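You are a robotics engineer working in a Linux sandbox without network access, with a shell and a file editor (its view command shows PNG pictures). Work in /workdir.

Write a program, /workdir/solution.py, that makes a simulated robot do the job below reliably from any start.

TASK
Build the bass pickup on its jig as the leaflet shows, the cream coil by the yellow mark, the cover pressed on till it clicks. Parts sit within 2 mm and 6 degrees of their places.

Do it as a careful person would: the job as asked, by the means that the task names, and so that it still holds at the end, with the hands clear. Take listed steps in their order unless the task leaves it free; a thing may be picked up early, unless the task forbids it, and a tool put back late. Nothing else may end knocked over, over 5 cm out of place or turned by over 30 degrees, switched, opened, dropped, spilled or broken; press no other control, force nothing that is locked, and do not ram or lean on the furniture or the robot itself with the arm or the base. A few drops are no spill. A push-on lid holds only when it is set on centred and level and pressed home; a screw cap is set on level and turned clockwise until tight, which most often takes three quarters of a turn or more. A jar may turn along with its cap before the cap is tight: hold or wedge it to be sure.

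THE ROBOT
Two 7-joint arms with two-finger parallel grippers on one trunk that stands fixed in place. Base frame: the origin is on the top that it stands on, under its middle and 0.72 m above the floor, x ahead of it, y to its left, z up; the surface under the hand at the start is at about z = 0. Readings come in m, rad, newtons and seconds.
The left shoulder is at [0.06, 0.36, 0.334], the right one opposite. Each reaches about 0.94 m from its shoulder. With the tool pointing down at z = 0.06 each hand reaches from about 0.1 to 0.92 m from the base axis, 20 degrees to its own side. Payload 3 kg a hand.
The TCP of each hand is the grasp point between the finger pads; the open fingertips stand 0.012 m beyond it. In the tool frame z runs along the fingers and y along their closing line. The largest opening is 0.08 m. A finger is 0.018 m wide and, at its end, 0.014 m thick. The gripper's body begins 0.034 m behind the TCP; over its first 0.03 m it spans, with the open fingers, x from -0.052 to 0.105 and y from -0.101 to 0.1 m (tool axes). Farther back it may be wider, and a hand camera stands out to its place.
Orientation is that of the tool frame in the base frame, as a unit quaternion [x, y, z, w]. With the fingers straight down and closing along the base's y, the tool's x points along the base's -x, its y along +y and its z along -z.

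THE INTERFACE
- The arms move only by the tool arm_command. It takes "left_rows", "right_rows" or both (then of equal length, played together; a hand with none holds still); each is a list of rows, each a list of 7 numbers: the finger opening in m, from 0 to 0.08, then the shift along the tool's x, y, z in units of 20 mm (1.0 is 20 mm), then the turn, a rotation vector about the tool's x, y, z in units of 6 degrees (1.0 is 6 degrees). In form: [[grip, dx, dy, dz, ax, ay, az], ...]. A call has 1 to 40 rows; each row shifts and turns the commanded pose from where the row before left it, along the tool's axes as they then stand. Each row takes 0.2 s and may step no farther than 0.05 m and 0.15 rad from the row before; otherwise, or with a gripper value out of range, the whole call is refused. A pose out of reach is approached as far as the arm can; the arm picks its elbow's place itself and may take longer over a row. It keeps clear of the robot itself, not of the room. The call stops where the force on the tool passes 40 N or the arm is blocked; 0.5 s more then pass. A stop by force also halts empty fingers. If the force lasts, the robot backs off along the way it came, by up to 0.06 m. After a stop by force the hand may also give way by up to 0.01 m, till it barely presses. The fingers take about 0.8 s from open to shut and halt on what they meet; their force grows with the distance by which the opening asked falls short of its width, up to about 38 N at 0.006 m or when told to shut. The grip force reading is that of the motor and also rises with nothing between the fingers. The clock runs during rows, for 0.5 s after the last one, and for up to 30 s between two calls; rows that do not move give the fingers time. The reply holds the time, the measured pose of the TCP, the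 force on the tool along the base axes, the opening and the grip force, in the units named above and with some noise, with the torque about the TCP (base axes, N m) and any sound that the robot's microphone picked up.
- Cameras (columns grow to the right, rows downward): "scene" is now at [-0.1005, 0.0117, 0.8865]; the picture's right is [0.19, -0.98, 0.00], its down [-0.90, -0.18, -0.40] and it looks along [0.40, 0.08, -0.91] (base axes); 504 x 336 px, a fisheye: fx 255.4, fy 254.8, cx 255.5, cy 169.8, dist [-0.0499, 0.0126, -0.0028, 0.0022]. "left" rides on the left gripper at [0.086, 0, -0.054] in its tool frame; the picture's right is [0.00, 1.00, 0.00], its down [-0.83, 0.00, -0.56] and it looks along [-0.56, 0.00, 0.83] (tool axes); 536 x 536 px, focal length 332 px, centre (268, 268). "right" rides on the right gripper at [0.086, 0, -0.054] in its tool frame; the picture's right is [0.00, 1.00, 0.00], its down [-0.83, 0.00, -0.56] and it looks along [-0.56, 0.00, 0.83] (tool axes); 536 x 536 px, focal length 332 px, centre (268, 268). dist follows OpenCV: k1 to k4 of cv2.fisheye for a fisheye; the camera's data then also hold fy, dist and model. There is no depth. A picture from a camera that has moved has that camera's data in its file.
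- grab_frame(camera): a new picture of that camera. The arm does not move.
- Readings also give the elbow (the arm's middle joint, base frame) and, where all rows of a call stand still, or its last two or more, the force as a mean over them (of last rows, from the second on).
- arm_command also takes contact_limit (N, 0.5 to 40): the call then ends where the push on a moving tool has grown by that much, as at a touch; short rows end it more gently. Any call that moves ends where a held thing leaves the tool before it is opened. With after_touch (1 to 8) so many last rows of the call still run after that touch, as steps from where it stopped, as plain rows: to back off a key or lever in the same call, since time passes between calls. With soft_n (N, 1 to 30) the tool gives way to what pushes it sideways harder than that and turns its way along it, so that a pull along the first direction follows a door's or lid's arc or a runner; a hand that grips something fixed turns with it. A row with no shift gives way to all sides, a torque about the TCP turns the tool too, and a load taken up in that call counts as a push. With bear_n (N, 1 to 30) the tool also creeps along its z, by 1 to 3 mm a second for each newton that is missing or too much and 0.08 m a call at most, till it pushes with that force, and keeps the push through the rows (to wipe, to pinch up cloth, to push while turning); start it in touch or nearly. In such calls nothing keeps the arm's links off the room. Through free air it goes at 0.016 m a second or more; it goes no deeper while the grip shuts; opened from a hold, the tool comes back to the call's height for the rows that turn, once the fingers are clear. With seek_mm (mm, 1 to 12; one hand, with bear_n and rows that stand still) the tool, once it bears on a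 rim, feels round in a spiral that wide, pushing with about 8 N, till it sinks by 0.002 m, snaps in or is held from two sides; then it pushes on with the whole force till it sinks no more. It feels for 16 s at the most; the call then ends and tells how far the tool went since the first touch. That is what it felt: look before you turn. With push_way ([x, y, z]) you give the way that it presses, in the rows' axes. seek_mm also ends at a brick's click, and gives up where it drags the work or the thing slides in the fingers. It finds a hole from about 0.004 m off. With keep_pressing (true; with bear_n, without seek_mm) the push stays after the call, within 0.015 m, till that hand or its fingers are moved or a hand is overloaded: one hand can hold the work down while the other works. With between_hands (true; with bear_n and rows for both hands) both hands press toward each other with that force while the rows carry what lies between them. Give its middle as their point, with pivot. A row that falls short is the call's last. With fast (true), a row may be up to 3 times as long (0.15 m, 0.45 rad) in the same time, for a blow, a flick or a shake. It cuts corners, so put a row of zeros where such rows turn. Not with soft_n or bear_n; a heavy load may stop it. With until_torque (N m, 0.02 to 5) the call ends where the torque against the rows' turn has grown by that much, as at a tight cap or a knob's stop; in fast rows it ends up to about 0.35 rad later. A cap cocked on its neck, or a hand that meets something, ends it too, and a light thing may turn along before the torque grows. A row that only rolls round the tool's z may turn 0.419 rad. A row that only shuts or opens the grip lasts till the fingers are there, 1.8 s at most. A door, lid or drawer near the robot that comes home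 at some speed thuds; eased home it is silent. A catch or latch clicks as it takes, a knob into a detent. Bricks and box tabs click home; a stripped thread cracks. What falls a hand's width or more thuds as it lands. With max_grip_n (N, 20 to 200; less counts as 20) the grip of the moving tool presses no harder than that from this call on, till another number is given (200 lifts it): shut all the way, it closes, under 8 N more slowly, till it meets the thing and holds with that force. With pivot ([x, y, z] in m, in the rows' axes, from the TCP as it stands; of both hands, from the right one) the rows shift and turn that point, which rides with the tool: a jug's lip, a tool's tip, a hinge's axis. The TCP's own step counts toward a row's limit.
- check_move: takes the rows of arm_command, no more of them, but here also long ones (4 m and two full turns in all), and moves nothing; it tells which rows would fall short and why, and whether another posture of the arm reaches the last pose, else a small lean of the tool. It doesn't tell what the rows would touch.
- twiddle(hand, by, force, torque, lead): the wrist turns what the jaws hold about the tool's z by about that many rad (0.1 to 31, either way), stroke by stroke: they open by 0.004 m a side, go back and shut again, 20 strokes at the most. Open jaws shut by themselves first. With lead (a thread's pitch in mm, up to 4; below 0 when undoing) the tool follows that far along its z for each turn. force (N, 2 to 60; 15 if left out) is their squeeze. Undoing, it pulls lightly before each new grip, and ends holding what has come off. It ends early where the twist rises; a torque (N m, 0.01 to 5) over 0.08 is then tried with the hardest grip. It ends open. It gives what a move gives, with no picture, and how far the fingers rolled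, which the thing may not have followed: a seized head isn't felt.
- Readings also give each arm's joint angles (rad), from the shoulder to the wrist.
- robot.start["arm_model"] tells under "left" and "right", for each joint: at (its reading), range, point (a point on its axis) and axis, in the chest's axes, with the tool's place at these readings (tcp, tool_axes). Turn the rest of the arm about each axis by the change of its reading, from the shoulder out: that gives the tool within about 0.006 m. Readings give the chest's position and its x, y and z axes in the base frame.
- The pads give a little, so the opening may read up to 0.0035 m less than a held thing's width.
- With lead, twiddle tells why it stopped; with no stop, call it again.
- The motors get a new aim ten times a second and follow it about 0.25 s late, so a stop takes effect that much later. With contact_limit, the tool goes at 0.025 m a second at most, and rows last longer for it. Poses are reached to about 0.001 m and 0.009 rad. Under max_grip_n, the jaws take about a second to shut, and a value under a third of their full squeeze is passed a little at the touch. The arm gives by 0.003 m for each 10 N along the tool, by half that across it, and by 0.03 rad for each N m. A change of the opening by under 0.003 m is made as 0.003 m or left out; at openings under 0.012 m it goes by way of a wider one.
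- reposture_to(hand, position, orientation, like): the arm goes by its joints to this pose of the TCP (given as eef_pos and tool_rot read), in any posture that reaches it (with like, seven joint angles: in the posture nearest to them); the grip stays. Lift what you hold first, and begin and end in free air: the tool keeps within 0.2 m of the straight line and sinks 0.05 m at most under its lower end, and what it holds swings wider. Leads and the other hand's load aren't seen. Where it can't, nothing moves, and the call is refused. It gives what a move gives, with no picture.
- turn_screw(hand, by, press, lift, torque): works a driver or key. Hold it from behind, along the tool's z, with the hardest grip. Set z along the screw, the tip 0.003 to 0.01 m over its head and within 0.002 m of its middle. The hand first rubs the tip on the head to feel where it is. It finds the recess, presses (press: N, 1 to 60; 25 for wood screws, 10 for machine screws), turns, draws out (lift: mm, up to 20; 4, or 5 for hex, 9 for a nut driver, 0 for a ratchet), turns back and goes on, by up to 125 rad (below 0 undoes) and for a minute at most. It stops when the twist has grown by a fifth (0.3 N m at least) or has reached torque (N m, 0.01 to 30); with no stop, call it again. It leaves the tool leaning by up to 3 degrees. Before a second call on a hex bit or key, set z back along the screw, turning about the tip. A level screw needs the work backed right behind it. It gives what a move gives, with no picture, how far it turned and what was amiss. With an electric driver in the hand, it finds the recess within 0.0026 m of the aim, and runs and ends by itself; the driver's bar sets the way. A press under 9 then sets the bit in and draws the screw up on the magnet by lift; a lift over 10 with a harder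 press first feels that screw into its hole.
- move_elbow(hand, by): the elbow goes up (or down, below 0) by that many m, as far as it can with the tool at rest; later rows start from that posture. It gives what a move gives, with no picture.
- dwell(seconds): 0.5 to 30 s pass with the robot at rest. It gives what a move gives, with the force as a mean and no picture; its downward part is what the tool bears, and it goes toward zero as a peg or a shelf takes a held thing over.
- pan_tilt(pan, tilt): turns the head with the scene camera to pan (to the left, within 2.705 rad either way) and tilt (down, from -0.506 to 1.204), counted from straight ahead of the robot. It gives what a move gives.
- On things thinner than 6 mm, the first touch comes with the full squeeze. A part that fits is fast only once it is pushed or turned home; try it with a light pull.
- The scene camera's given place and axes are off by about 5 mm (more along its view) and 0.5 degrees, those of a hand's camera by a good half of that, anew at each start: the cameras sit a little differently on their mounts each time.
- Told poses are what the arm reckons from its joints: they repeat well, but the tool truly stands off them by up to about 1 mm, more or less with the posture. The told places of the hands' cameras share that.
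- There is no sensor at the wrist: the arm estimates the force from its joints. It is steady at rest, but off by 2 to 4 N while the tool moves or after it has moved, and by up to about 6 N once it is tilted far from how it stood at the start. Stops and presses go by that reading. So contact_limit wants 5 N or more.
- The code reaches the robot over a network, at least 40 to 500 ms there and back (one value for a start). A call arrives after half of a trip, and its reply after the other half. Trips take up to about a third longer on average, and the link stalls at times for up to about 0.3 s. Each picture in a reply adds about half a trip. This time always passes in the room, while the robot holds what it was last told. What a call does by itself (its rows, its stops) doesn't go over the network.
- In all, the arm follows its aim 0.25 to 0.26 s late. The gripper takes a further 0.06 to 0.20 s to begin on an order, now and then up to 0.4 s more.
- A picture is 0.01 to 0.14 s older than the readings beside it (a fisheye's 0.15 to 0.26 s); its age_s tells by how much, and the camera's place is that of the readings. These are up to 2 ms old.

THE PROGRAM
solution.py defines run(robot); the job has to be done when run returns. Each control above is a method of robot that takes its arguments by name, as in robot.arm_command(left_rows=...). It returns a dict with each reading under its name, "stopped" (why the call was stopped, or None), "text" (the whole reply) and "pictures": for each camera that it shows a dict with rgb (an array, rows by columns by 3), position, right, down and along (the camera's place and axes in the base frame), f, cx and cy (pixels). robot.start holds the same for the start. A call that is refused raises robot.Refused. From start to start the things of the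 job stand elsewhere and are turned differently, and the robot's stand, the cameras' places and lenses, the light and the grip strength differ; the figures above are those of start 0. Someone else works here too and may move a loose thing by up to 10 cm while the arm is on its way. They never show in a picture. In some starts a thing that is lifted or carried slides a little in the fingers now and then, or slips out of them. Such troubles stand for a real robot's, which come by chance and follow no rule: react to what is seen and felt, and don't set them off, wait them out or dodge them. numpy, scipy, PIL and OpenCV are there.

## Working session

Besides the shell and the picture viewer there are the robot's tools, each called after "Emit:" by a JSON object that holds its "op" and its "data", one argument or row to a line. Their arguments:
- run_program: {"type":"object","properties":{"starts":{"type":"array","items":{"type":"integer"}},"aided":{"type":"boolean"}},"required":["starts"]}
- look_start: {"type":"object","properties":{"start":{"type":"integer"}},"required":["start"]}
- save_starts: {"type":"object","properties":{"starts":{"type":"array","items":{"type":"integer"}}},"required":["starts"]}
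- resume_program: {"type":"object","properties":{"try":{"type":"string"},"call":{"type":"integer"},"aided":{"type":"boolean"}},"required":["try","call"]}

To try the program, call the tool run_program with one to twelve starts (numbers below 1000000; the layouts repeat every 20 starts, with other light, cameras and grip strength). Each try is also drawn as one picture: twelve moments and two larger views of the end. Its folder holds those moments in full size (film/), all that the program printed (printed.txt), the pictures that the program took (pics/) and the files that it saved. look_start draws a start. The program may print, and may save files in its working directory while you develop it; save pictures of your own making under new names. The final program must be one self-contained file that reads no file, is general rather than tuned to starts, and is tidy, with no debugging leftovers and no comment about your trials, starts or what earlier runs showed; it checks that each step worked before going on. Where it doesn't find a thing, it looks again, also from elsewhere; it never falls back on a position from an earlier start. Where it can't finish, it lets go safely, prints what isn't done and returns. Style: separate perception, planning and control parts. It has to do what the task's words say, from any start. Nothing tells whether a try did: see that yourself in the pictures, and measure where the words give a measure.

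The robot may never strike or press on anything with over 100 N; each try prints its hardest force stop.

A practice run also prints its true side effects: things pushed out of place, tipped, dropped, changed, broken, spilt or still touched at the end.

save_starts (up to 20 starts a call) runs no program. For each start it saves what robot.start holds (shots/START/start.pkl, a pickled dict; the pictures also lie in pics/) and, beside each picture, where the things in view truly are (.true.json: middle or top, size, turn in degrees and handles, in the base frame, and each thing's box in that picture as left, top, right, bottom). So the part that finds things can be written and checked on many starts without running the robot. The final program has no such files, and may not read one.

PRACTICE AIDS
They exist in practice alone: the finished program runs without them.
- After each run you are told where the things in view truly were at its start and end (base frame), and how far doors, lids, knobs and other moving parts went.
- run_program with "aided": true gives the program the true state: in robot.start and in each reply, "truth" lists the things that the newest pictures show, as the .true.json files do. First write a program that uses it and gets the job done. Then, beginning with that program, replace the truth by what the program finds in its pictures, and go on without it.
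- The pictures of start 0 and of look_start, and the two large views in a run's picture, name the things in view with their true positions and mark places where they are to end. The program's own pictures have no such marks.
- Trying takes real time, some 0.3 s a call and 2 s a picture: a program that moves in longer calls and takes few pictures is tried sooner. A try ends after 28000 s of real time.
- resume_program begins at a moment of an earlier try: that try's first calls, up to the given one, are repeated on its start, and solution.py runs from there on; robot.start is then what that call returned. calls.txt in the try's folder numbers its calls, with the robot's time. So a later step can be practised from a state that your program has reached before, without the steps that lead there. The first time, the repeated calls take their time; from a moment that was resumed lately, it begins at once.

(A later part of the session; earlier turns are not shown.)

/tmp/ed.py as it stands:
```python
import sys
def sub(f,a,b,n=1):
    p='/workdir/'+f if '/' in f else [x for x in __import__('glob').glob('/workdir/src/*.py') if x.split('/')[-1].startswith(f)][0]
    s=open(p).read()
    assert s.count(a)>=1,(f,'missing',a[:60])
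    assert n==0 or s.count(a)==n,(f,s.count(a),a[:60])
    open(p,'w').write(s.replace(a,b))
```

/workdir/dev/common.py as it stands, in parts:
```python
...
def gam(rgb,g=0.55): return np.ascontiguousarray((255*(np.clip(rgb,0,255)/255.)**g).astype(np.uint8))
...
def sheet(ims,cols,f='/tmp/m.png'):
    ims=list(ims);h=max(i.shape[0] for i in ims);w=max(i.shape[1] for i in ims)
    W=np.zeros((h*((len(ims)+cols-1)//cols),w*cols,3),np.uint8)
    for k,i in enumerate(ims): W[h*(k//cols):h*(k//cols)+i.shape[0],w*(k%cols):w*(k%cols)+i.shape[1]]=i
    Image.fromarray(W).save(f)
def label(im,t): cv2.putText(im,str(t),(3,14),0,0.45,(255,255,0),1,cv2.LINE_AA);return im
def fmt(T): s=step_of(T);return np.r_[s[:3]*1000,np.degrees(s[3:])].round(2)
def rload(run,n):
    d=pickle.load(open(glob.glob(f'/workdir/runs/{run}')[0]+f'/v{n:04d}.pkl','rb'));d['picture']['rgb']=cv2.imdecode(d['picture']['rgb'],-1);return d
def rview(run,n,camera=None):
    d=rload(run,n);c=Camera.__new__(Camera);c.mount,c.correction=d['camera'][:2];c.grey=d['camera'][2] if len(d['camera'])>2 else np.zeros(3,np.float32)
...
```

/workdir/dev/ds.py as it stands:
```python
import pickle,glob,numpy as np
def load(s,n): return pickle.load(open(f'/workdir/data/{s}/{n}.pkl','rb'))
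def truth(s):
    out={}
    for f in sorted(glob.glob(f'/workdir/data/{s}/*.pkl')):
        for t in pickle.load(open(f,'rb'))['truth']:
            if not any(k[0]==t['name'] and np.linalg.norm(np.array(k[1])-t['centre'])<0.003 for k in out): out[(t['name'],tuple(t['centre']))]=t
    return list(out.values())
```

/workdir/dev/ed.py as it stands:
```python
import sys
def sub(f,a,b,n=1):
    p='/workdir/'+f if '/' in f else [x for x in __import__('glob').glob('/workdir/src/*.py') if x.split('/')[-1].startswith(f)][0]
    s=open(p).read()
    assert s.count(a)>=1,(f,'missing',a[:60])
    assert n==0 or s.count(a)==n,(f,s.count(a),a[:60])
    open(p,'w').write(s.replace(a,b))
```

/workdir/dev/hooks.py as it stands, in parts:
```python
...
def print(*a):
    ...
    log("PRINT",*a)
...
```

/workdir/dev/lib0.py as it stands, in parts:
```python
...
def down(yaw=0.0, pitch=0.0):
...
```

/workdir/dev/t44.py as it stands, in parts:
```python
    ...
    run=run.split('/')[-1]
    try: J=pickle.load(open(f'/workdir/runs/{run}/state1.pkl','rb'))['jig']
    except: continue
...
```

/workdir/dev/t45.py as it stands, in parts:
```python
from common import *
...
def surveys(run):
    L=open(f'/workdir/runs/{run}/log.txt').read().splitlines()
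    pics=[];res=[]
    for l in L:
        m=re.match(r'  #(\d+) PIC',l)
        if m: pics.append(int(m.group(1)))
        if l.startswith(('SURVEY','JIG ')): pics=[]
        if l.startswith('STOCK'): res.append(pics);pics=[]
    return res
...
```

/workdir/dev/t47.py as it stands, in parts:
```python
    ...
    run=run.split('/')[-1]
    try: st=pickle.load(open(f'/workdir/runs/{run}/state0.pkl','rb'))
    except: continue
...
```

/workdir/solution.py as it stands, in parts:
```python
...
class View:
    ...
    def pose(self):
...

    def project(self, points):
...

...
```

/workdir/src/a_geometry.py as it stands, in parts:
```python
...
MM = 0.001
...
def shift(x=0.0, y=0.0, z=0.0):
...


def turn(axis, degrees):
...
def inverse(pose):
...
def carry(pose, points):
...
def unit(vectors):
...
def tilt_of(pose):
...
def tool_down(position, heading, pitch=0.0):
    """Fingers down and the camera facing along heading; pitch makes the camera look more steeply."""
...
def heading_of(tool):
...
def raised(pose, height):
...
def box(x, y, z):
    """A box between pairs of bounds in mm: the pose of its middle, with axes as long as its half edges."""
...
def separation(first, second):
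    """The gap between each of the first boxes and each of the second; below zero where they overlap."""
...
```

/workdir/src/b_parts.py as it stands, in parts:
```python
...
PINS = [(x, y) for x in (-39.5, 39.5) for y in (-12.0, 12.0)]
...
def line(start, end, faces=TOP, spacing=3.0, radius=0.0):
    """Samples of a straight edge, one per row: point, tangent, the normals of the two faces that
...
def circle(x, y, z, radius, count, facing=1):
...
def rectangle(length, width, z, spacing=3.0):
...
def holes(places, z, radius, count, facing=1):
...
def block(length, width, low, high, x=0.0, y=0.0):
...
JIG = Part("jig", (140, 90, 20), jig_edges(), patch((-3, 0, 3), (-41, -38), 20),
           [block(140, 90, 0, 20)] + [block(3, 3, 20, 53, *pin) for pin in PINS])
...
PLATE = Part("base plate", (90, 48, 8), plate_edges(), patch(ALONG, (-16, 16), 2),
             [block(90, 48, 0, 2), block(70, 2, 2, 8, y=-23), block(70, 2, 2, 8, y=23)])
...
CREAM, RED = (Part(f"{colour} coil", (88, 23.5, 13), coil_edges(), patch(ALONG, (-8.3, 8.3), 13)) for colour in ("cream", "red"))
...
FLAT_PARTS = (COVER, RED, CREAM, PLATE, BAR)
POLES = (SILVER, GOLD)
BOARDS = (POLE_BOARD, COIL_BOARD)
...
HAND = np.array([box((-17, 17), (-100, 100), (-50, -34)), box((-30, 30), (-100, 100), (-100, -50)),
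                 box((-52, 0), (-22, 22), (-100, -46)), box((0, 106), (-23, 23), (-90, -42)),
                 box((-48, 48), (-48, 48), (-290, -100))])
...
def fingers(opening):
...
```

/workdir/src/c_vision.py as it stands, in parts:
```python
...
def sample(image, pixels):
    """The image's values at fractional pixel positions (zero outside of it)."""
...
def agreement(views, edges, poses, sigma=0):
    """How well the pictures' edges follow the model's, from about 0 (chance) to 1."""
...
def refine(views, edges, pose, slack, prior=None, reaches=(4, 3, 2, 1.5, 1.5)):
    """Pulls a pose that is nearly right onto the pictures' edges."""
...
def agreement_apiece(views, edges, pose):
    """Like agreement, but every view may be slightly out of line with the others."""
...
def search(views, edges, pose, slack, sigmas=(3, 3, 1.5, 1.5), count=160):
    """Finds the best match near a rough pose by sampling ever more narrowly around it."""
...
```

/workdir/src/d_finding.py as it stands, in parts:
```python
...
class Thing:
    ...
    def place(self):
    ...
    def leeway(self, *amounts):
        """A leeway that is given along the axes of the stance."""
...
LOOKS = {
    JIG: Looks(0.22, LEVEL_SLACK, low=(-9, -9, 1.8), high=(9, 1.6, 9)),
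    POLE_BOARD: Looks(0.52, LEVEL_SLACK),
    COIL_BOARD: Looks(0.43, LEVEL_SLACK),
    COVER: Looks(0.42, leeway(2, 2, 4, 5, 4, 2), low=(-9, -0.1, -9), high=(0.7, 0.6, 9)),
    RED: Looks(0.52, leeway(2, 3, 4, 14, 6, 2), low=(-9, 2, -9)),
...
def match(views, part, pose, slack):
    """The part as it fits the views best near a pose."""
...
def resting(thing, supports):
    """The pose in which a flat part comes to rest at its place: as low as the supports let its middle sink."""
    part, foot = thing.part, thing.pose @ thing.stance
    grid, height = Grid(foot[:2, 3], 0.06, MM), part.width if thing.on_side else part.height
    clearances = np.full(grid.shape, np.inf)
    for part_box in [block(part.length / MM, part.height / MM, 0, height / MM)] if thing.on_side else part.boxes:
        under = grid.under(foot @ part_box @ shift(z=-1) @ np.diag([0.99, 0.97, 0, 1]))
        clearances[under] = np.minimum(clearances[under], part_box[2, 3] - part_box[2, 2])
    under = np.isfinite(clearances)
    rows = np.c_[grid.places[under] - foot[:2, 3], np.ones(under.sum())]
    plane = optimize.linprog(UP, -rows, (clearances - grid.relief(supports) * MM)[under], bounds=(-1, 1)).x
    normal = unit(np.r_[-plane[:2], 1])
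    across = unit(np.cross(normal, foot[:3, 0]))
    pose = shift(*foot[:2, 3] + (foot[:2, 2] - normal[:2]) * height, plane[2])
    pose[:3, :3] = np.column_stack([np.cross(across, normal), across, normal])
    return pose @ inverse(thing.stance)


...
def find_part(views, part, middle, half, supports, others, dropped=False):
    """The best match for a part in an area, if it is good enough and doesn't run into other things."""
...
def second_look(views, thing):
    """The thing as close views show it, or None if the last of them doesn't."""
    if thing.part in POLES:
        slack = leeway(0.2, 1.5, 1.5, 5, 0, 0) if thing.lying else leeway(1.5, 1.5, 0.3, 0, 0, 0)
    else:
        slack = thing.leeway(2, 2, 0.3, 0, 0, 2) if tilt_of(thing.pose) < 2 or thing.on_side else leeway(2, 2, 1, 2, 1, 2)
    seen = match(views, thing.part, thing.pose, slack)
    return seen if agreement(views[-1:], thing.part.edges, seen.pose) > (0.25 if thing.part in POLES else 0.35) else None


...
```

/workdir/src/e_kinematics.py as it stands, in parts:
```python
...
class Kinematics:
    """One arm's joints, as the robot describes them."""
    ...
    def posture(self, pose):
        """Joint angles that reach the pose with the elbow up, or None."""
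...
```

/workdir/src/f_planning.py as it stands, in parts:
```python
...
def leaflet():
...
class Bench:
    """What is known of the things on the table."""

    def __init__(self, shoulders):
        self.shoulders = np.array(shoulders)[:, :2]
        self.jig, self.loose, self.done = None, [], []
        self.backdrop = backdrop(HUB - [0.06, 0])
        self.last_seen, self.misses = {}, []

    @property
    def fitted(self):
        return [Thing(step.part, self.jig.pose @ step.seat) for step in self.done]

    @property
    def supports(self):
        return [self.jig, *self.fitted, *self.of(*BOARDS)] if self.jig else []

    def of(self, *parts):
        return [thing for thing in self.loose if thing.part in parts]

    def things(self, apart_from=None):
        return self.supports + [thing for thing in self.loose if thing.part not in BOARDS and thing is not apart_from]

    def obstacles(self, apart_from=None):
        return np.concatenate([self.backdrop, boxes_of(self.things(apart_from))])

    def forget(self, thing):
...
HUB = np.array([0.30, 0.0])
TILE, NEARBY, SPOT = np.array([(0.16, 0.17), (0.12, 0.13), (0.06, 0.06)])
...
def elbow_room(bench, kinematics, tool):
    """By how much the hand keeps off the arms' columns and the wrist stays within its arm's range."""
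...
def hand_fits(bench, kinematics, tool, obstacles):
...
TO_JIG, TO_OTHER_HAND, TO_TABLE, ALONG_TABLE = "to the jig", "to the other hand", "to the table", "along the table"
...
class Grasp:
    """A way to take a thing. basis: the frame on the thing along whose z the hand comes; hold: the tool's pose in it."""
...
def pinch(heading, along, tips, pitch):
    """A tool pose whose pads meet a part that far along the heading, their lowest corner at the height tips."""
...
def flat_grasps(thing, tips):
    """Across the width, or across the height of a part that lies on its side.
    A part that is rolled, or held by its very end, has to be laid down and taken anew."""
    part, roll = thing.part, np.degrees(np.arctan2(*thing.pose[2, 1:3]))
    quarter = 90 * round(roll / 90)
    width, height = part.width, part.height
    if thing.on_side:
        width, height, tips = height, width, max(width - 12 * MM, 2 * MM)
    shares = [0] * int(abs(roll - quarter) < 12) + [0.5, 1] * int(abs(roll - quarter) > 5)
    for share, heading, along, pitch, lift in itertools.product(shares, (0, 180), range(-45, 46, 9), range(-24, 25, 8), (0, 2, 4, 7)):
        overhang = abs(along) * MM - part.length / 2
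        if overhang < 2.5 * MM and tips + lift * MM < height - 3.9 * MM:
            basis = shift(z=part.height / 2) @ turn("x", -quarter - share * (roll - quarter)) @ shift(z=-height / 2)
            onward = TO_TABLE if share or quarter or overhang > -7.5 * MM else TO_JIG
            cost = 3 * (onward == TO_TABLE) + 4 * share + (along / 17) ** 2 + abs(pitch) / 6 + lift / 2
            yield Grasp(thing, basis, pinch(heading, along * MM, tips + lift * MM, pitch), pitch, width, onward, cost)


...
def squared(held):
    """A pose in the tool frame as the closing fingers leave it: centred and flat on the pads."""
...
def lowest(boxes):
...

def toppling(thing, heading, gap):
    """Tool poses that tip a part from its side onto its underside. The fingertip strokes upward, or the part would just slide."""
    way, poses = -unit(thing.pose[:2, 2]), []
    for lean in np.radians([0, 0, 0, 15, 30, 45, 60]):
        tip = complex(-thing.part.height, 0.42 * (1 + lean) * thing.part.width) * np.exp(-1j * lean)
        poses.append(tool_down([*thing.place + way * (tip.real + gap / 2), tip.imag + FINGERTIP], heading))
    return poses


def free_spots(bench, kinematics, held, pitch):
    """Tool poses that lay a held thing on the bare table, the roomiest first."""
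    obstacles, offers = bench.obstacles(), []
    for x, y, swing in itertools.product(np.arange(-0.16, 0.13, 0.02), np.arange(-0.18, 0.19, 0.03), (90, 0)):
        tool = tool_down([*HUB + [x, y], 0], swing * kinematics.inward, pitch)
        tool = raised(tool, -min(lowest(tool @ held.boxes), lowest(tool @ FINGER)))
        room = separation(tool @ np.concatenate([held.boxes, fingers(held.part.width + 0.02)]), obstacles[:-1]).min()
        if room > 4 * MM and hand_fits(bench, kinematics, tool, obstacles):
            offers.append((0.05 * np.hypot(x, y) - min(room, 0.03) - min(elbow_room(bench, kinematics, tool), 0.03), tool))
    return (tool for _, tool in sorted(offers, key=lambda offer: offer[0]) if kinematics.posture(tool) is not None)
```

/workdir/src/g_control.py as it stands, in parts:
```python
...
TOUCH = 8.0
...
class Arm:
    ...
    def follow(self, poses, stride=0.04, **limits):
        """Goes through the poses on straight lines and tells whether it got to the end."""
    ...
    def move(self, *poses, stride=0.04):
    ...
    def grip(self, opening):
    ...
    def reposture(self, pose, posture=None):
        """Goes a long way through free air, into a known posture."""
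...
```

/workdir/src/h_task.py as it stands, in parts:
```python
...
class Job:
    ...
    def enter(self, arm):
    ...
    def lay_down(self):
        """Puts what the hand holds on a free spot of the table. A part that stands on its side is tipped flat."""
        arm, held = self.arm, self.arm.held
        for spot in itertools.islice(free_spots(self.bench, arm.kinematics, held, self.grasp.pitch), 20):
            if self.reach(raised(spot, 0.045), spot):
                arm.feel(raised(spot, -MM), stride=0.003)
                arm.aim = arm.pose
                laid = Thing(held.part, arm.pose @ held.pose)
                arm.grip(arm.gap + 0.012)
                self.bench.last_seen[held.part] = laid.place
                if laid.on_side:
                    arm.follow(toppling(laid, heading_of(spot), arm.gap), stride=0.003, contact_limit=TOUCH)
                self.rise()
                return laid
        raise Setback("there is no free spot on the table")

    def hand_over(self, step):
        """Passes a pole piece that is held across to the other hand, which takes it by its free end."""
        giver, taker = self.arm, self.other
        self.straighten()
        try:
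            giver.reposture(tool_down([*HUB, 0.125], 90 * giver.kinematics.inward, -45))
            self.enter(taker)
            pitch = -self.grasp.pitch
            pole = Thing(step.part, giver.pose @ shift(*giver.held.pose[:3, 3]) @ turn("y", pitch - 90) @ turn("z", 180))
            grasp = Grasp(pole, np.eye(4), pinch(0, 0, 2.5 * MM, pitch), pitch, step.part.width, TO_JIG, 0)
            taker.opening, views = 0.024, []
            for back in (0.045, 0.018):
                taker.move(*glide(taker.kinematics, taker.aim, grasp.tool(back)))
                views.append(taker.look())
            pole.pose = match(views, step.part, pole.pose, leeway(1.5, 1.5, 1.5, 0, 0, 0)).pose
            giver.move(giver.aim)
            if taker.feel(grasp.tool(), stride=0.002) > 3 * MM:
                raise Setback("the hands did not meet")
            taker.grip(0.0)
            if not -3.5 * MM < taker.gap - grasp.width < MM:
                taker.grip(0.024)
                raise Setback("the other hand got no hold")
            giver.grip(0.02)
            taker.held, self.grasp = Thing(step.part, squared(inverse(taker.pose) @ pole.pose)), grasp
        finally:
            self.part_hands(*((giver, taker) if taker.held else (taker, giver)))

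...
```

```bash
cd /workdir && for s in 19 14; do grep -v "PIC\|every row" runs/036_start$s/log.txt | grep -B4 -A14 "LAYDOWN" | sed -n 21,40p | sed 's/  */ /g; s/ q \[[^]]*\]//' | grep -v STOCK| cut -c1-200; done
```

```text
 #346 arm_c r t=633.1 [415.9 86.9 22.6] F [0.1, -0.2, 1.1] gap 26.7 0.1 {'contact_limit': 8.0} e [-0.0, -0.6, -0.8, 0.0, 0.1, -0.2]
GRASP right red coil [409.6 88.7 11.7] s0.73 err [-0.1 -0.5 -0.3] yaw -0.3 tilt 90.0/90 to the table cost 3.1 open 27.0 pitch 0 hold [ 0. 0. 24.] head 79
 #347 arm_c r t=634.8 [415.9 87. 22.8] F [0.16, -0.09, 1.17] gap 12.8 30.1 e [-0.0, -0.5, -0.6, 0.0, 0.1, -0.2]
 #348 arm_c r t=636.5 [415.7 86.4 94.3] F [-1.9, -0.7, -1.7] gap 12.8 30.5 e [-0.2, -1.1, -0.7, -0.4, 0.1, -0.2]
LAYDOWN
 #350 arm_c r t=638.8 [420.5 -0.6 67.1] F [-1.6, -0.4, 0.7] gap 12.8 29.6 e [0.5, -0.6, -0.9, -0.4, -0.2, 0.2]
 #351 arm_c r t=643.3 [420.2 -0. 22.9] F [-1.3, 0.2, 5.2] gap 12.8 30.4 {'contact_limit': 8.0} e [0.2, -0.0, 0.9, -0.2, -0.1, 0.2]
 #352 arm_c r t=644.9 [420.3 -0.5 21.3] F [-1.05, -0.44, 2.1] gap 24.8 0.0 e [0.1, -0.5, -1.6, 0.0, 0.0, 0.0]
 #353 arm_c r t=649.2 [390.1 0.7 31.6] F [0.1, -0.9, 0.0] gap 24.8 0.2 {'contact_limit': 8.0} e [-0.1, 0.0, -1.8, 0.1, -0.1, -0.2]
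 #354 arm_c r t=650.8 [390. 0.5 93.4] F [-1.3, -1.6, -0.8] gap 24.8 0.1 e [-0.2, -0.2, -1.6, 0.1, -0.1, -0.2]
SURVEY (array([0.4136, 0.0005]), array([0.06, 0.06]))
 #356 arm_c r t=652.9 [413.5 39.9 119.6] F [-2.44, -0.59, -1.18] gap 80.1 0.1 e [-0.1, -0.6, -1.4, 0.2, -0.3, -0.1]
 #360 arm_c r t=658.9 [453.5 41. 120.7] F [-2.29, -0.42, 0.12] gap 80.1 0.0 e [-0.1, 0.5, -0.3, 0.4, 0.2, 0.2]
 #364 arm_c r t=664.8 [413.3 -39.6 120.9] F [-0.92, 0.49, -0.06] gap 80.1 0.0 e [-0.3, -0.1, -0.1, 0.2, -0.3, 0.1]
 #368 arm_c r t=669.6 [373.4 40.4 120.7] F [-1.4, -1.21, -0.31] gap 80.1 0.0 e [-0.2, -0.1, -0.3, -0.3, 0.3, 0.0]
TRUE [([396.0, 2.0, 12.0], -90.0, 90)]
 #372 arm_c r t=682.0 [395.9 1.8 95.5] F [-1.88, 1.33, 0.04] gap 26.9 0.0 e [0.5, 0.3, 0.5, 0.5, -0.0, -0.1]
SECOND True 0.82 [-0.27 0.17 0.24 -0. -0.21 0. ] err [-0.3 -0.3 -0.4] yaw 0.2 tilt 90.0/90
--
 #326 arm_c r t=532.1 [316.8 185.2 23.1] F [0.0, 0.3, 0.5] gap 26.9 0.1 {'contact_limit': 8.0} e [0.5, -0.3, -0.6, 0.3, -0.3, 0.3]
GRASP right red coil [317.1 179. 11.9] s0.56 err [ 0.3 -0.5 -0.1] yaw 0.1 tilt 90.0/90 to the table cost 3.9 open 27.0 pitch 0 hold [ 0. 0. 24.] head 7
 #327 arm_c r t=533.6 [316.8 185.2 23.3] F [0.01, 0.11, 0.71] gap 12.9 31.5 e [0.5, -0.3, -0.4, 0.3, -0.3, 0.3]
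 #328 arm_c r t=535.1 [315.9 185.6 94.7] F [-0.7, -0.5, -1.6] gap 12.9 31.2 e [-0.4, 0.1, -0.3, 0.3, -0.3, 0.3]
LAYDOWN
INJECT red coil 1
 #330 arm_c r t=536.9 [353. 118.2 95.3] F [-0.7, 0.9, -0.6] gap 20.7 0.1 
 #331 arm_c r t=537.8 [353.8 118.1 115.3] F [-0.7, 0.9, 1.2] gap 20.7 0.0 
 #332 arm_c r t=539.5 [353.6 118.1 115. ] F [-0.74, 0.92, 0.81] gap 0.0 24.2 
PRINT Setback: the red coil slipped out of the fingers.
SURVEY (array([0.3381, 0.1467]), array([0.12, 0.13]))
 #334 arm_c r t=542.5 [338.1 146.3 157.2] F [-0.51, -0.51, -1.24] gap 80.0 0.1 e [0.0, -0.4, 0.2, 0.3, -0.1, -0.2]
 #338 arm_c r t=547.8 [338.5 146.8 156.7] F [-1.41, 0.68, -0.42] gap 80.0 0.3 e [0.4, 0.1, -0.3, 0.1, 0.1, 0.4]
 #342 arm_c r t=554.4 [337.7 147.1 156.8] F [0.5, 0.1, -0.1] gap 80.0 0.1 e [-0.4, 0.4, -0.2, -0.1, 0.1, -0.1]
 #343 arm_c r t=556.3 [337.5 146.6 157.3] F [0.03, 1.37, 0.48] gap 80.0 0.0 e [-0.6, -0.1, 0.3, 0.2, 0.0, 0.0]
 #347 arm_c r t=561.6 [338.4 226.8 156.1] F [-0.19, -0.56, -0.24] gap 80.0 0.1 e [0.3, 0.1, -0.9, -0.1, 0.1, -0.2]
 #351 arm_c r t=565.7 [298.2 105.8 157.1] F [-1.03, -0.08, -0.42] gap 80.0 0.0 e [0.1, -0.9, 0.1, 0.0, -0.1, -0.0]
TRUE [([329.0, 164.0, 12.0], -164.0, 90)]
--
```

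```bash
cd /workdir && for d in runs/*/; do if [ -f $d/log.txt ] && ! grep -q "_INJ=" $d/solution.py; then grep -h "slipped" $d/log.txt | sed "s|^|$d |; s/PRINT Setback: the//; s/slipped.*//; s/runs.//" ; fi; done | tr '\n' ';'; echo; grep -h "TRUE" runs/0[23]*/log.txt | wc -l; cd dev; cat > t51.py <<'EOF'
from common import *
from t45 import surveys
ims=[]
for run in ('036_start12','036_start13'):
    ns=surveys(run)[2]+surveys(run)[3]
    k=0
    for n in ns:
        d=rload(run,n)
        t=[t for t in d['truth'] or [] if 'plate' in t['name']]
        if not t or k>=4: continue
        v=rview(run,n);c=np.array(t[0]['centre']);e=v.pose[:3,3]-c;k+=1
        p=v.project(c);h=0.065*v.focal/np.linalg.norm(e);kk=330/(2*h)
        ims.append(label(cv2.warpAffine(gam(v.rgb,.8),np.array([[kk,0,165-kk*p[0]],[0,kk,165-kk*p[1]]]),(330,330),flags=cv2.INTER_CUBIC),f'{n} {(e*1000).round()}'))
sheet(ims,4)
EOF
python t51.py
```

```text
014_start0/  base plate ;014_start0/  silver pole piece ;014_start3/  red coil ;014_start3/  silver pole piece ;021_start6/  cream coil ;024_start18/  cream coil ;024_start7/  base plate ;024_start7/  silver pole piece ;026_start18/  cream coil ;032_start40/  silver pole piece ;032_start48/  cream coil ;032_start57/  cream coil ;
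515
```

View /tmp/m.png

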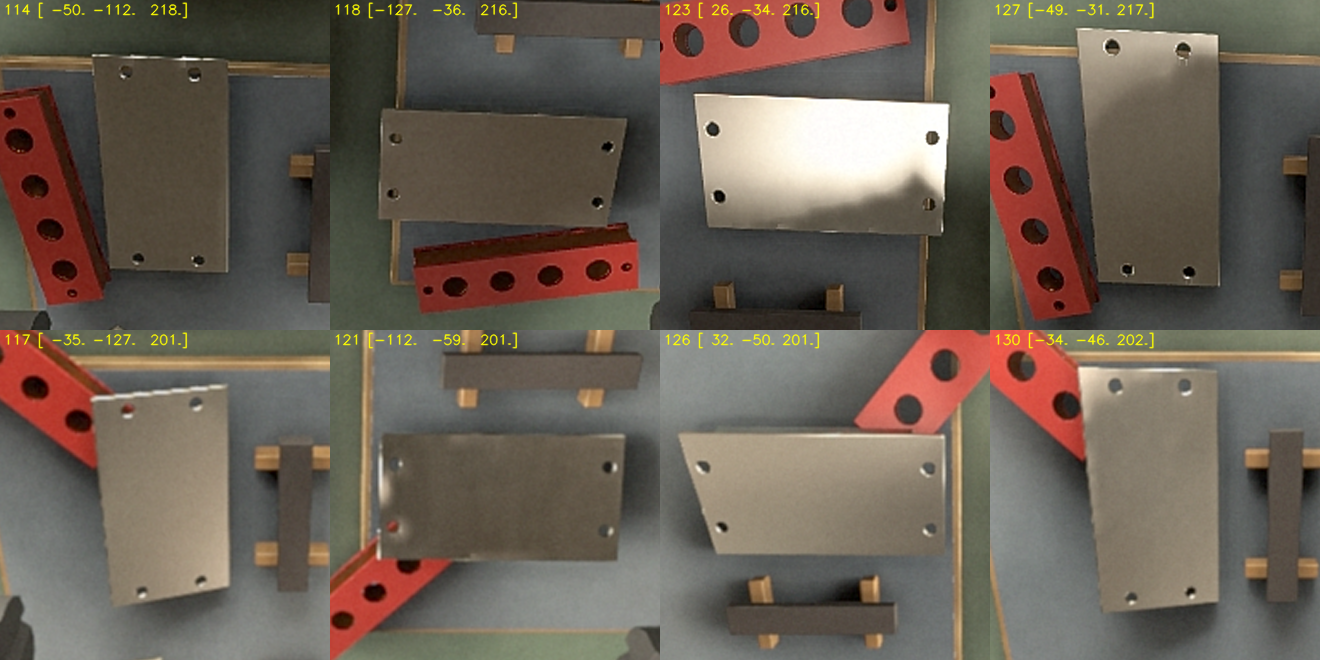

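```bash
cd /workdir/dev && cat > e_.py <<'EOF'
from ed import sub
import re
f='/workdir/src/f_planning.py';s=open(f).read()
a=s.index('def toppling(');s=s[:a]+'''def free_spots(bench, kinematics, held, pitch):
    """Tool poses that lay a held thing on the bare table, the roomiest first.
    A part on its side is best leant toward its underside, to the brink of tipping."""
    obstacles, offers = bench.obstacles(), []
    leans = (0, -27 * np.sign(held.pose[1, 2])) if held.on_side else (0,)
    for x, y, swing, lean in itertools.product(np.arange(-0.16, 0.13, 0.02), np.arange(-0.18, 0.19, 0.03), (90, 0), leans):
        tool = tool_down([*HUB + [x, y], 0], swing * kinematics.inward) @ turn("x", lean) @ turn("y", pitch)
        tool = raised(tool, -min(lowest(tool @ held.boxes), lowest(tool @ fingers(held.part.height))))
        room = separation(tool @ np.concatenate([held.boxes, fingers(held.part.width + 0.02)]), obstacles[:-1]).min()
        if room > 4 * MM and hand_fits(bench, kinematics, tool, obstacles):
            ease = min(room, 0.03) + min(elbow_room(bench, kinematics, tool), 0.03) - 0.05 * np.hypot(x, y)
            offers.append((-abs(lean), -ease, tool))
    return (tool for *_, tool in sorted(offers, key=lambda offer: offer[:2]) if kinematics.posture(tool) is not None)


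def meeting(kinematics, part):
    """Where a hand offers a part: the hands meet at a right angle over a pole piece, and head-on over a flat part."""
    height, pitch = (0.125, -45) if part in POLES else (0.2, -90)
    return tool_down([*HUB, height], 90 * kinematics.inward, pitch)


def taking_over(giver, held, pitch, step):
    """The grasp of the other hand on a part that is offered: on a pole piece's free end, or beside the giver's fingers."""
    if step.part in POLES:
        facing, along, tips = -90, 0.0, 2.5 * MM
    else:
        facing, along, tips = 0, held.place[0] - np.copysign(max(abs(held.place[0]), 0.025), held.place[0]), step.tips
    thing = Thing(step.part, giver @ shift(*held.pose[:3, 3]) @ turn("y", facing - pitch) @ turn("z", 180))
    return Grasp(thing, np.eye(4), pinch(0, along, tips, -pitch), -pitch, step.part.width, TO_JIG, 0)

'''+'\n'
open(f,'w').write(s)
sub('h','''                arm.grip(arm.gap + 0.012)
                self.bench.last_seen[held.part] = laid.place
                if laid.on_side:
                    arm.follow(toppling(laid, heading_of(spot), arm.gap), stride=0.003, contact_limit=TOUCH)
''','''                arm.grip(arm.gap + (4 if held.on_side else 12) * MM)
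                self.bench.last_seen[held.part] = laid.place
                if held.on_side:
                    arm.move(shift(*-0.022 * unit(laid.pose[:2, 2]), 2 * MM) @ arm.aim, stride=0.002)
''')
sub('h','''        """Passes a pole piece that is held across to the other hand, which takes it by its free end."""''','''        """Passes a part to the other hand, which gets it the right way up."""''')
sub('h','''            giver.reposture(tool_down([*HUB, 0.125], 90 * giver.kinematics.inward, -45))
            self.enter(taker)
            pitch = -self.grasp.pitch
            pole = Thing(step.part, giver.pose @ shift(*giver.held.pose[:3, 3]) @ turn("y", pitch - 90) @ turn("z", 180))
            grasp = Grasp(pole, np.eye(4), pinch(0, 0, 2.5 * MM, pitch), pitch, step.part.width, TO_JIG, 0)
            taker.opening, views = 0.024, []
''','''            giver.reposture(meeting(giver.kinematics, step.part))
            self.enter(taker)
            grasp = taking_over(giver.pose, giver.held, self.grasp.pitch, step)
            taker.opening, thing, views = grasp.width + 0.0145, grasp.thing, []
''')
sub('h','pole.pose = match(views, step.part, pole.pose,','thing.pose = match(views, step.part, thing.pose,')
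sub('h','taker.grip(0.024)','taker.grip(grasp.width + 0.0145)')
sub('h','giver.grip(0.02)','giver.grip(grasp.width + 0.0105)')
sub('h','inverse(taker.pose) @ pole.pose','inverse(taker.pose) @ thing.pose')
sub('f','''    part, roll = thing.part, np.degrees(np.arctan2(*thing.pose[2, 1:3]))
    quarter = 90 * round(roll / 90)
    width, height = part.width, part.height
    if thing.on_side:
        width, height, tips = height, width, max(width - 12 * MM, 2 * MM)
    shares = [0] * int(abs(roll - quarter) < 12) + [0.5, 1] * int(abs(roll - quarter) > 5)
''','''    part, roll = thing.part, np.degrees(np.arctan2(*(thing.pose @ thing.stance)[2, 1:3]))
    width, height = part.width, part.height
    if thing.on_side:
        width, height, tips = height, width, width - 5 * MM
    shares = [0] * int(abs(roll) < 12) + [0.5, 1] * int(abs(roll) > 5)
''')
sub('f','''            basis = shift(z=part.height / 2) @ turn("x", -quarter - share * (roll - quarter)) @ shift(z=-height / 2)
            onward = TO_TABLE if share or quarter or overhang > -7.5 * MM else TO_JIG
''','''            basis = thing.stance @ shift(z=height / 2) @ turn("x", -share * roll) @ shift(z=-height / 2)
            onward = TO_TABLE if share or thing.on_side or overhang > -7.5 * MM else TO_OTHER_HAND if thing.upturned else TO_JIG
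''')
sub('d','''    @property
    def stance(self):
        """The frame of the face that a flat part lies on, within the part's own frame."""
        side = np.sign(self.pose[2, 1]) * self.on_side
        return shift(0, -side * self.part.width / 2, abs(side) * self.part.height / 2) @ turn("x", -90 * side)
''','''    @property
    def upturned(self):
        return self.pose[2, 2] < -abs(self.pose[2, 1])

    @property
    def stance(self):
        """The frame of the face that a flat part lies on, within the part's own frame."""
        part, roll = self.part, 90 * round(np.degrees(np.arctan2(*self.pose[2, 1:3])) / 90)
        return shift(z=part.height / 2) @ turn("x", -roll) @ shift(z=-(part.width if self.on_side else part.height) / 2)
''')
sub('d','''    for part_box in [block(part.length / MM, part.height / MM, 0, height / MM)] if thing.on_side else part.boxes:
''','''    for corners in map(corners_of, inverse(thing.stance) @ part.boxes):
        part_box = box(*zip(corners.min(0) / MM, corners.max(0) / MM))
''')
sub('d','''if tilt_of(thing.pose) < 2 or thing.on_side else''','''if tilt_of(thing.pose @ thing.stance) < 2 or thing.on_side else''')
EOF
python e_.py; cat > t52.py <<'EOF'
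from common import *
from t45 import surveys
P={p.name:p for p in FLAT_PARTS+BOARDS+POLES}
LIP=np.array([r for s in (-1,1) for r in line((-34,s*23.7,8),(34,s*23.7,8))])
FLAT=np.array([r for s in (-1,1) for r in line((-34,s*24,2),(34,s*24,2))])
for run in sorted(sum((glob.glob('/workdir/runs/'+a) for a in sys.argv[1:]),[])):
    run=run.split('/')[-1]
    st=pickle.load(open(f'/workdir/runs/{run}/state0.pkl','rb'))
    sup=[Thing(JIG,st['jig'])]+[Thing(P[n],p,sc) for n,p,sc in st['loose'] if P[n] in BOARDS]
    end=pickle.load(open(f'/workdir/runs/{run}/state1.pkl','rb'))['call'] if glob.glob(f'/workdir/runs/{run}/state1.pkl') else 600
    for ns in surveys(run)[1:]:
        if not ns or ns[0]>end: continue
        t=[t for n in ns for t in rload(run,n)['truth'] or [] if 'plate' in t['name']]
        if not t: continue
        t=t[0];vs=[rview(run,n) for n in ns]
        f=find_part(vs,PLATE,np.array(t['centre'][:2])+.01,SPOT,sup,[],ns[0]>95)
        if not f: print(run,ns[0],None);continue
        print(run[1:].replace('start',''),ns[0],t['tilt'],'s%.2f'%f.score,'lip %.2f flat %.2f'%tuple(agreement_apiece(vs,e,f.pose) for e in (LIP,FLAT)),'strict %.2f %.2f'%tuple(agreement(vs,e,f.pose) for e in (LIP,FLAT)),flush=True)
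EOF
(OMP_NUM_THREADS=1 timeout 550 python t52.py '036_start1*' >/tmp/1 & OMP_NUM_THREADS=1 timeout 550 python t52.py '036_start[02-9]' '034_start?' >/tmp/2; wait); cat /tmp/1 /tmp/2 | awk '$3>90 || $6-$8<0.3'; cat /tmp/1 /tmp/2 | wc -l
```

```text
36_11 77 0 s0.66 lip 0.75 flat 0.60 strict 0.73 0.50
36_12 76 0 s0.63 lip 0.71 flat 0.59 strict 0.67 0.53
36_12 114 180 s0.55 lip 0.64 flat 0.58 strict 0.55 0.45
36_12 135 180 s0.54 lip 0.54 flat 0.80 strict 0.39 0.71
36_13 76 0 s0.63 lip 0.75 flat 0.67 strict 0.66 0.64
36_13 117 163 s0.46 lip 0.66 flat 0.56 strict 0.62 0.45
36_13 138 163 s0.51 lip 0.54 flat 0.82 strict 0.32 0.77
36_13 165 170 s0.46 lip 0.53 flat 0.61 strict 0.43 0.57
36_13 186 170 s0.47 lip 0.32 flat 0.74 strict 0.26 0.72
36_13 493 180 s0.38 lip 0.54 flat 0.62 strict 0.51 0.52
36_13 514 180 s0.41 lip 0.37 flat 0.75 strict 0.31 0.61
36_14 75 0 s0.65 lip 0.67 flat 0.59 strict 0.57 0.51
36_15 77 0 s0.65 lip 0.76 flat 0.62 strict 0.71 0.59
36_15 116 26 s0.67 lip 0.74 flat 0.55 strict 0.73 0.42
36_15 152 0 s0.65 lip 0.77 flat 0.60 strict 0.67 0.56
36_16 75 0 s0.70 lip 0.76 flat 0.59 strict 0.75 0.45
36_16 115 23 s0.67 lip 0.63 flat 0.57 strict 0.57 0.41
36_16 151 0 s0.68 lip 0.75 flat 0.60 strict 0.74 0.43
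36_19 74 0 s0.64 lip 0.73 flat 0.57 strict 0.72 0.54
36_19 115 0 s0.64 lip 0.72 flat 0.58 strict 0.71 0.55
34_0 74 0 s0.66 lip 0.71 flat 0.62 strict 0.67 0.53
34_0 112 0 s0.66 lip 0.66 flat 0.55 strict 0.64 0.47
34_1 76 0 s0.62 lip 0.67 flat 0.55 strict 0.58 0.54
34_1 114 0 s0.69 lip 0.73 flat 0.59 strict 0.71 0.48
34_2 75 0 s0.60 lip 0.71 flat 0.66 strict 0.63 0.59
34_2 114 0 s0.55 lip 0.77 flat 0.65 strict 0.76 0.63
34_3 76 0 s0.59 lip 0.65 flat 0.61 strict 0.63 0.57
34_3 116 0 s0.62 lip 0.70 flat 0.53 strict 0.71 0.42
34_4 75 0 s0.66 lip 0.78 flat 0.64 strict 0.65 0.61
34_5 75 0 s0.60 lip 0.71 flat 0.62 strict 0.45 0.40
34_8 76 0 s0.60 lip 0.60 flat 0.67 strict 0.57 0.63
34_8 118 0 s0.49 lip 0.73 flat 0.54 strict 0.70 0.52
34_8 135 0 s0.53 lip 0.73 flat 0.45 strict 0.68 0.37
34_9 74 0 s0.64 lip 0.73 flat 0.61 strict 0.54 0.50
34_9 113 0 s0.67 lip 0.74 flat 0.47 strict 0.66 0.37
36_0 75 0 s0.66 lip 0.71 flat 0.61 strict 0.70 0.50
36_0 115 0 s0.66 lip 0.71 flat 0.57 strict 0.71 0.45
36_2 75 0 s0.61 lip 0.68 flat 0.67 strict 0.61 0.62
36_2 112 0 s0.66 lip 0.68 flat 0.53 strict 0.65 0.46
36_6 75 0 s0.66 lip 0.74 flat 0.55 strict 0.67 0.48
36_7 75 0 s0.63 lip 0.72 flat 0.57 strict 0.67 0.56
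36_7 115 19 s0.56 lip 0.68 flat 0.51 strict 0.67 0.44
36_7 136 19 s0.59 lip 0.69 flat 0.53 strict 0.69 0.32
36_9 74 0 s0.62 lip 0.68 flat 0.57 strict 0.58 0.53
46
```

```bash
cd /workdir/dev && cat > t52.py <<'EOF'
from common import *
from t45 import surveys
P={p.name:p for p in FLAT_PARTS+BOARDS+POLES}
out=[]
for run in sorted(sum((glob.glob('/workdir/runs/'+a) for a in sys.argv[2:]),[])):
    run=run.split('/')[-1]
    st=pickle.load(open(f'/workdir/runs/{run}/state0.pkl','rb'))
    sup=[Thing(JIG,st['jig'])]+[Thing(P[n],p,sc) for n,p,sc in st['loose'] if P[n] in BOARDS]
    end=pickle.load(open(f'/workdir/runs/{run}/state1.pkl','rb'))['call'] if glob.glob(f'/workdir/runs/{run}/state1.pkl') else 1500
    for ns in surveys(run)[1:]:
        if not ns or ns[0]>end: continue
        t=[t for n in ns for t in rload(run,n)['truth'] or [] if 'plate' in t['name']]
        if not t: continue
        t=t[0];vs=[rview(run,n) for n in ns]
        f=find_part(vs,PLATE,np.array(t['centre'][:2])+.01,SPOT,sup,[],ns[0]>95)
        if f: out.append((run,ns,t,f.pose,f.score))
pickle.dump(out,open(sys.argv[1],'wb'))
EOF
(OMP_NUM_THREADS=1 timeout 550 python t52.py /tmp/p1.pkl '036_start1*' '032*' & OMP_NUM_THREADS=1 timeout 550 python t52.py /tmp/p2.pkl '036_start[02-9]' '034_start?' '033*'; wait)
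cat > t53.py <<'EOF'
from common import *
o=pickle.load(open('/tmp/p1.pkl','rb'))+pickle.load(open('/tmp/p2.pkl','rb'))
ims=[]
for run,ns,t,pose,s in [r for r in o if r[2]['tilt']<90][::9][:8]+[r for r in o if r[2]['tilt']>90][::3][:4]:
    row=[]
    for n in ns[:4]:
        v=rview(run,n);y,x=np.mgrid[-30:30:.33,-52:52:.33]
        row.append(gam(sample(v.rgb,v.project(carry(pose,np.dstack([x,y,x*0+2])*MM))),.8))
    ims+=row[:2]
sheet(ims,4)
EOF
python t53.py
```

```text
(no output)
```

View /tmp/m.png

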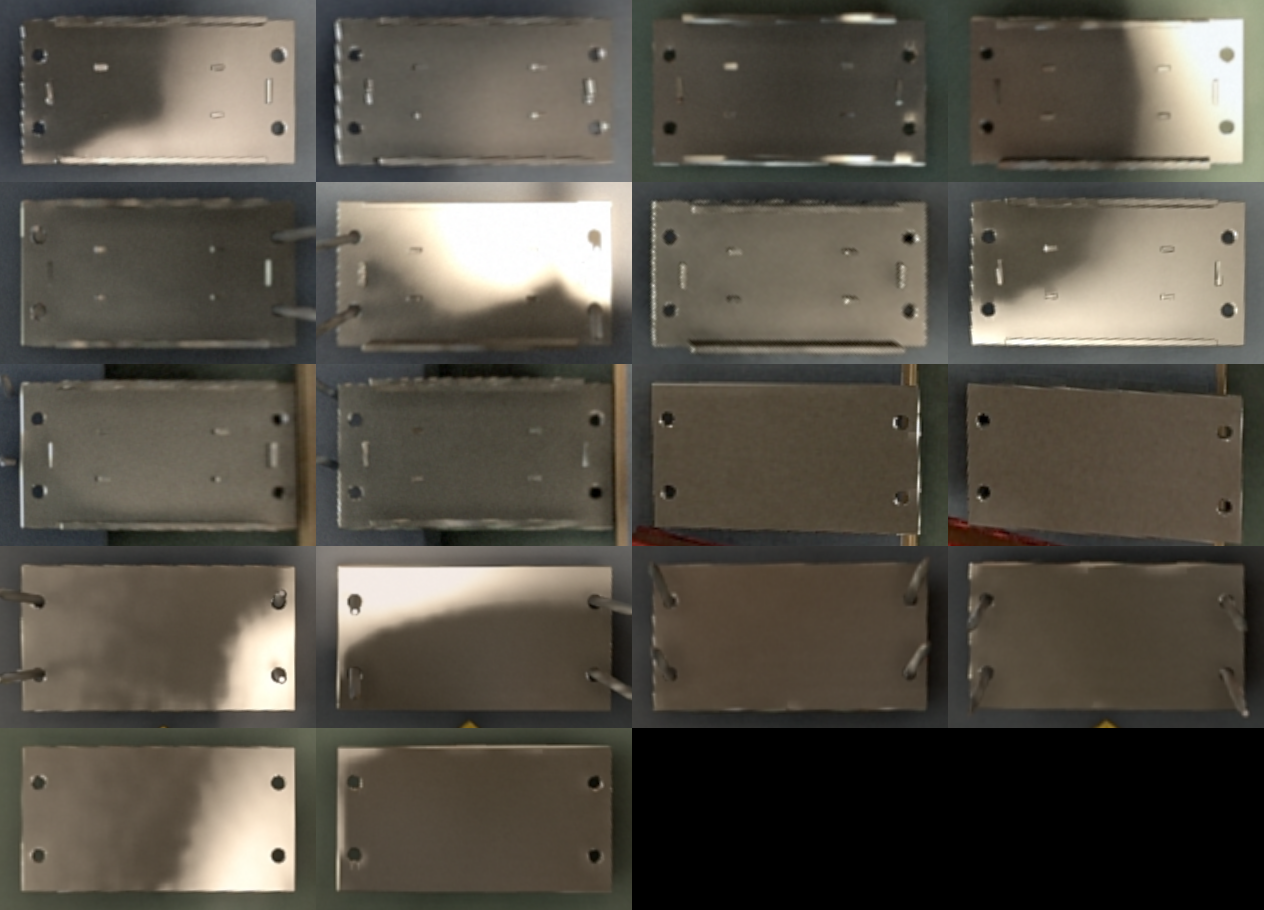

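```bash
cd /workdir/dev && cat > t53.py <<'EOF'
from common import *
o=pickle.load(open('/tmp/p1.pkl','rb'))+pickle.load(open('/tmp/p2.pkl','rb'))
TABS=np.array([row for side in (-1,1) for off in (-.8,.8) for a,b in [((side*36+off,-3.5),(side*36+off,3.5))]+[((x-1.7,side*8+off),(x+1.7,side*8+off)) for x in (-19,19)] for row in line((*a,3.7),(*b,3.7),spacing=1)])
BACK=np.array(rectangle(90.4,48,2,4)+holes(PINS,2,1.95,8))
res=[]
for run,ns,t,pose,s in o:
    vs=[rview(run,n) for n in ns]
    sl=leeway(1,1,2,3,2,1);b=refine(vs,BACK,search(vs,BACK,pose,sl),sl)
    res.append((t['tilt']>90,round(agreement_apiece(vs,TABS,pose),2),round(agreement(vs,TABS,pose,1.5),2),round(s,2),round(agreement_apiece(vs,BACK,b),2)))
r=np.array(res)
for k in (0,1):
    x=r[r[:,0]==k];print(k,len(x));print(np.sort(x[:,1:],0)[[0,1,2,-3,-2,-1]].T)
EOF
python t53.py
```

```text
0 38
[[0.24 0.27 0.27 0.46 0.51 0.51]
 [0.26 0.28 0.28 0.46 0.47 0.5 ]
 [0.49 0.53 0.55 0.69 0.7  0.76]
 [0.45 0.45 0.47 0.67 0.68 0.69]]
1 26
[[-0.05 -0.05 -0.03  0.03  0.03  0.07]
 [-0.08 -0.06 -0.05  0.04  0.06  0.08]
 [ 0.35  0.38  0.41  0.58  0.59  0.62]
 [ 0.25  0.25  0.33  0.79  0.8   0.8 ]]
```

```bash
cd /workdir/dev && cat > e_.py <<'EOF'
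from ed import sub
sub('b','''def holes(places, z, radius, count, facing=1):
    return [row for x, y in places for row in circle(x, y, z, radius, count, facing)]
''','''def holes(places, z, radius, count):
    return [row for x, y in places for row in circle(x, y, z, radius, count)]


def underneath(rows):
    """Edges that are seen only together with the underside."""
    return [[*row[:6], 0, 0, -1, 0, 0, -1, 0] for row in rows]
''')
sub('b','holes(bores, 0, 4.5, 8, facing=-1))','underneath(holes(bores, 0, 4.5, 8)))')
sub('b','''    rows = holes(PINS, 2, 1.95, 10)
''','''    rows = holes(PINS, 2, 1.95, 10) + underneath(rectangle(90.4, 48, 0, 6) + holes(PINS, 0, 1.95, 6))
''')
sub('b','''def bar_edges():''','''def tab_edges():
    """The long edges of the six tabs that hold the bar on the plate."""
    spans = [((x + off, -3.5), (x + off, 3.5)) for x in (-36, 36) for off in (-0.8, 0.8)]
    spans += [((x - 1.7, y + off), (x + 1.7, y + off)) for x in (-19, 19) for y in (-8, 8) for off in (-0.8, 0.8)]
    return np.array([row for start, end in spans for row in line((*start, 3.7), (*end, 3.7), spacing=1)])


def bar_edges():''')
sub('d','''def find_part(views''','''def side_shown(views, plate):
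    """The base plate as it was matched or, if its tabs don't show, upside down."""
    if plate.on_side or agreement(views, tab_edges(), plate.pose, 1.5) > 0.15:
        return plate
    return match(views, PLATE, plate.pose @ shift(z=PLATE.top) @ turn("x", 180), LOOKS[PLATE].slack)


def find_part(views''')
sub('d','''            pose = thing.pose if part in (JIG, *BOARDS) else''','''            thing = side_shown(views, thing) if dropped and part is PLATE else thing
            pose = thing.pose if part in (JIG, *BOARDS) else''')
EOF
python e_.py; cat > t54.py <<'EOF'
from common import *
P={p.name:p for p in FLAT_PARTS+BOARDS+POLES}
o=pickle.load(open(sys.argv[1],'rb'))
for run,ns,t,pose,s in o:
    if ns[0]>900 or (ns[0]<95 and run[:3]!='033'): continue
    st=pickle.load(open(f'/workdir/runs/{run}/state0.pkl','rb'))
    sup=[Thing(JIG,st['jig'])]+[Thing(P[n],p,sc) for n,p,sc in st['loose'] if P[n] in BOARDS]
    oth=[Thing(P[n],p,sc) for n,p,sc in st['loose'] if P[n] in (CREAM,RED)]
    vs=[rview(run,n) for n in ns]
    f=find_part(vs,PLATE,np.array(t['centre'][:2])+.01,SPOT,sup,oth,ns[0]>95)
    print(run[1:].replace('start',''),ns[0],t['tilt'],'%.2f'%s,f and f'{f.score:.2f} {tilt_of(f.pose):.0f} {((carry(f.pose,[0,0,.004])-t["centre"])*1000).round(1)}',flush=True)
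EOF
(OMP_NUM_THREADS=1 timeout 550 python t54.py /tmp/p1.pkl >/tmp/1 & OMP_NUM_THREADS=1 timeout 550 python t54.py /tmp/p2.pkl >/tmp/2; wait); paste /tmp/1 /tmp/2 | column -t -s $'\t'
cat > t55.py <<'EOF'
from common import *
st=pickle.load(open('/workdir/shots/0/start.pkl','rb'))
K={s:Kinematics(st,s) for s in ('left','right')}
print(K['left'].low,K['left'].high)
step=leaflet()[0]
for g,t in (('left','right'),('right','left')):
  for along,pitch in ((0,0),(-27,16)):
    plate=Thing(PLATE,shift(.3,0,.008)@turn('x',180))
    gr=[x for x in flat_grasps(plate,step.tips) if x.pitch==pitch and np.allclose(x.hold,pinch(0,along*MM,step.tips,pitch))][0]
    held=Thing(PLATE,squared(inverse(gr.tool())@plate.pose))
    G=meeting(K[g],PLATE);tg=taking_over(G,held,pitch,step)
    print(gr.onward,fmt(inverse(G@held.pose)@tg.thing.pose),K[g].posture(G),K[t].posture(tg.tool()),K[t].posture(tg.tool(.045)),fmt(inverse(G)@tg.tool()),
      round(separation(G@np.r_[HAND,fingers(.048)],tg.tool()@np.r_[HAND,fingers(.048)]).min()*1000,1))
EOF
python t55.py
```

```text
[-2.86 -1.73 -2.86  0.1  -2.86 -0.58 -3.65] [2.86 1.73 2.86 3.04 2.86 3.12 2.08]
to the other hand [  0.   0.   0.  -0.  -0. 180.] [ 0.66  0.07 -0.06  2.84  2.16  1.45 -2.95] [ 0.59  0.17 -0.05  2.84  2.1   1.51 -3.02] [ 0.54  0.14 -0.16  2.9   1.95  1.55 -3.04] [  25.    0.   17. -180.    0.    0.] 7.0
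to the other hand [  0.   0.   0.  -0.  -0. 180.] [ 0.66  0.07 -0.06  2.84  2.16  1.45 -2.95] [ 0.73 -0.06 -0.16  2.89  2.11  1.4  -2.89] [ 0.72 -0.17 -0.31  2.97  1.95  1.39 -2.85] [ -27.51    0.     13.99 -180.      0.      0.  ] 8.5
to the other hand [  0.   0.   0.  -0.  -0. 180.] [ 0.66  0.08 -0.06  2.84  2.16  1.45 -2.96] [ 0.59  0.17 -0.05  2.84  2.1   1.51 -3.02] [ 0.54  0.14 -0.16  2.9   1.95  1.55 -3.03] [  25.    0.   17. -180.    0.    0.] 7.0
to the other hand [  0.   0.   0.  -0.  -0. 180.] [ 0.66  0.08 -0.06  2.84  2.16  1.45 -2.96] [ 0.73 -0.06 -0.16  2.89  2.11  1.4  -2.89] [ 0.72 -0.17 -0.31  2.97  1.95  1.39 -2.85] [ -27.51    0.     13.99 -180.      0.      0.  ] 8.5bash: column: command not found
```

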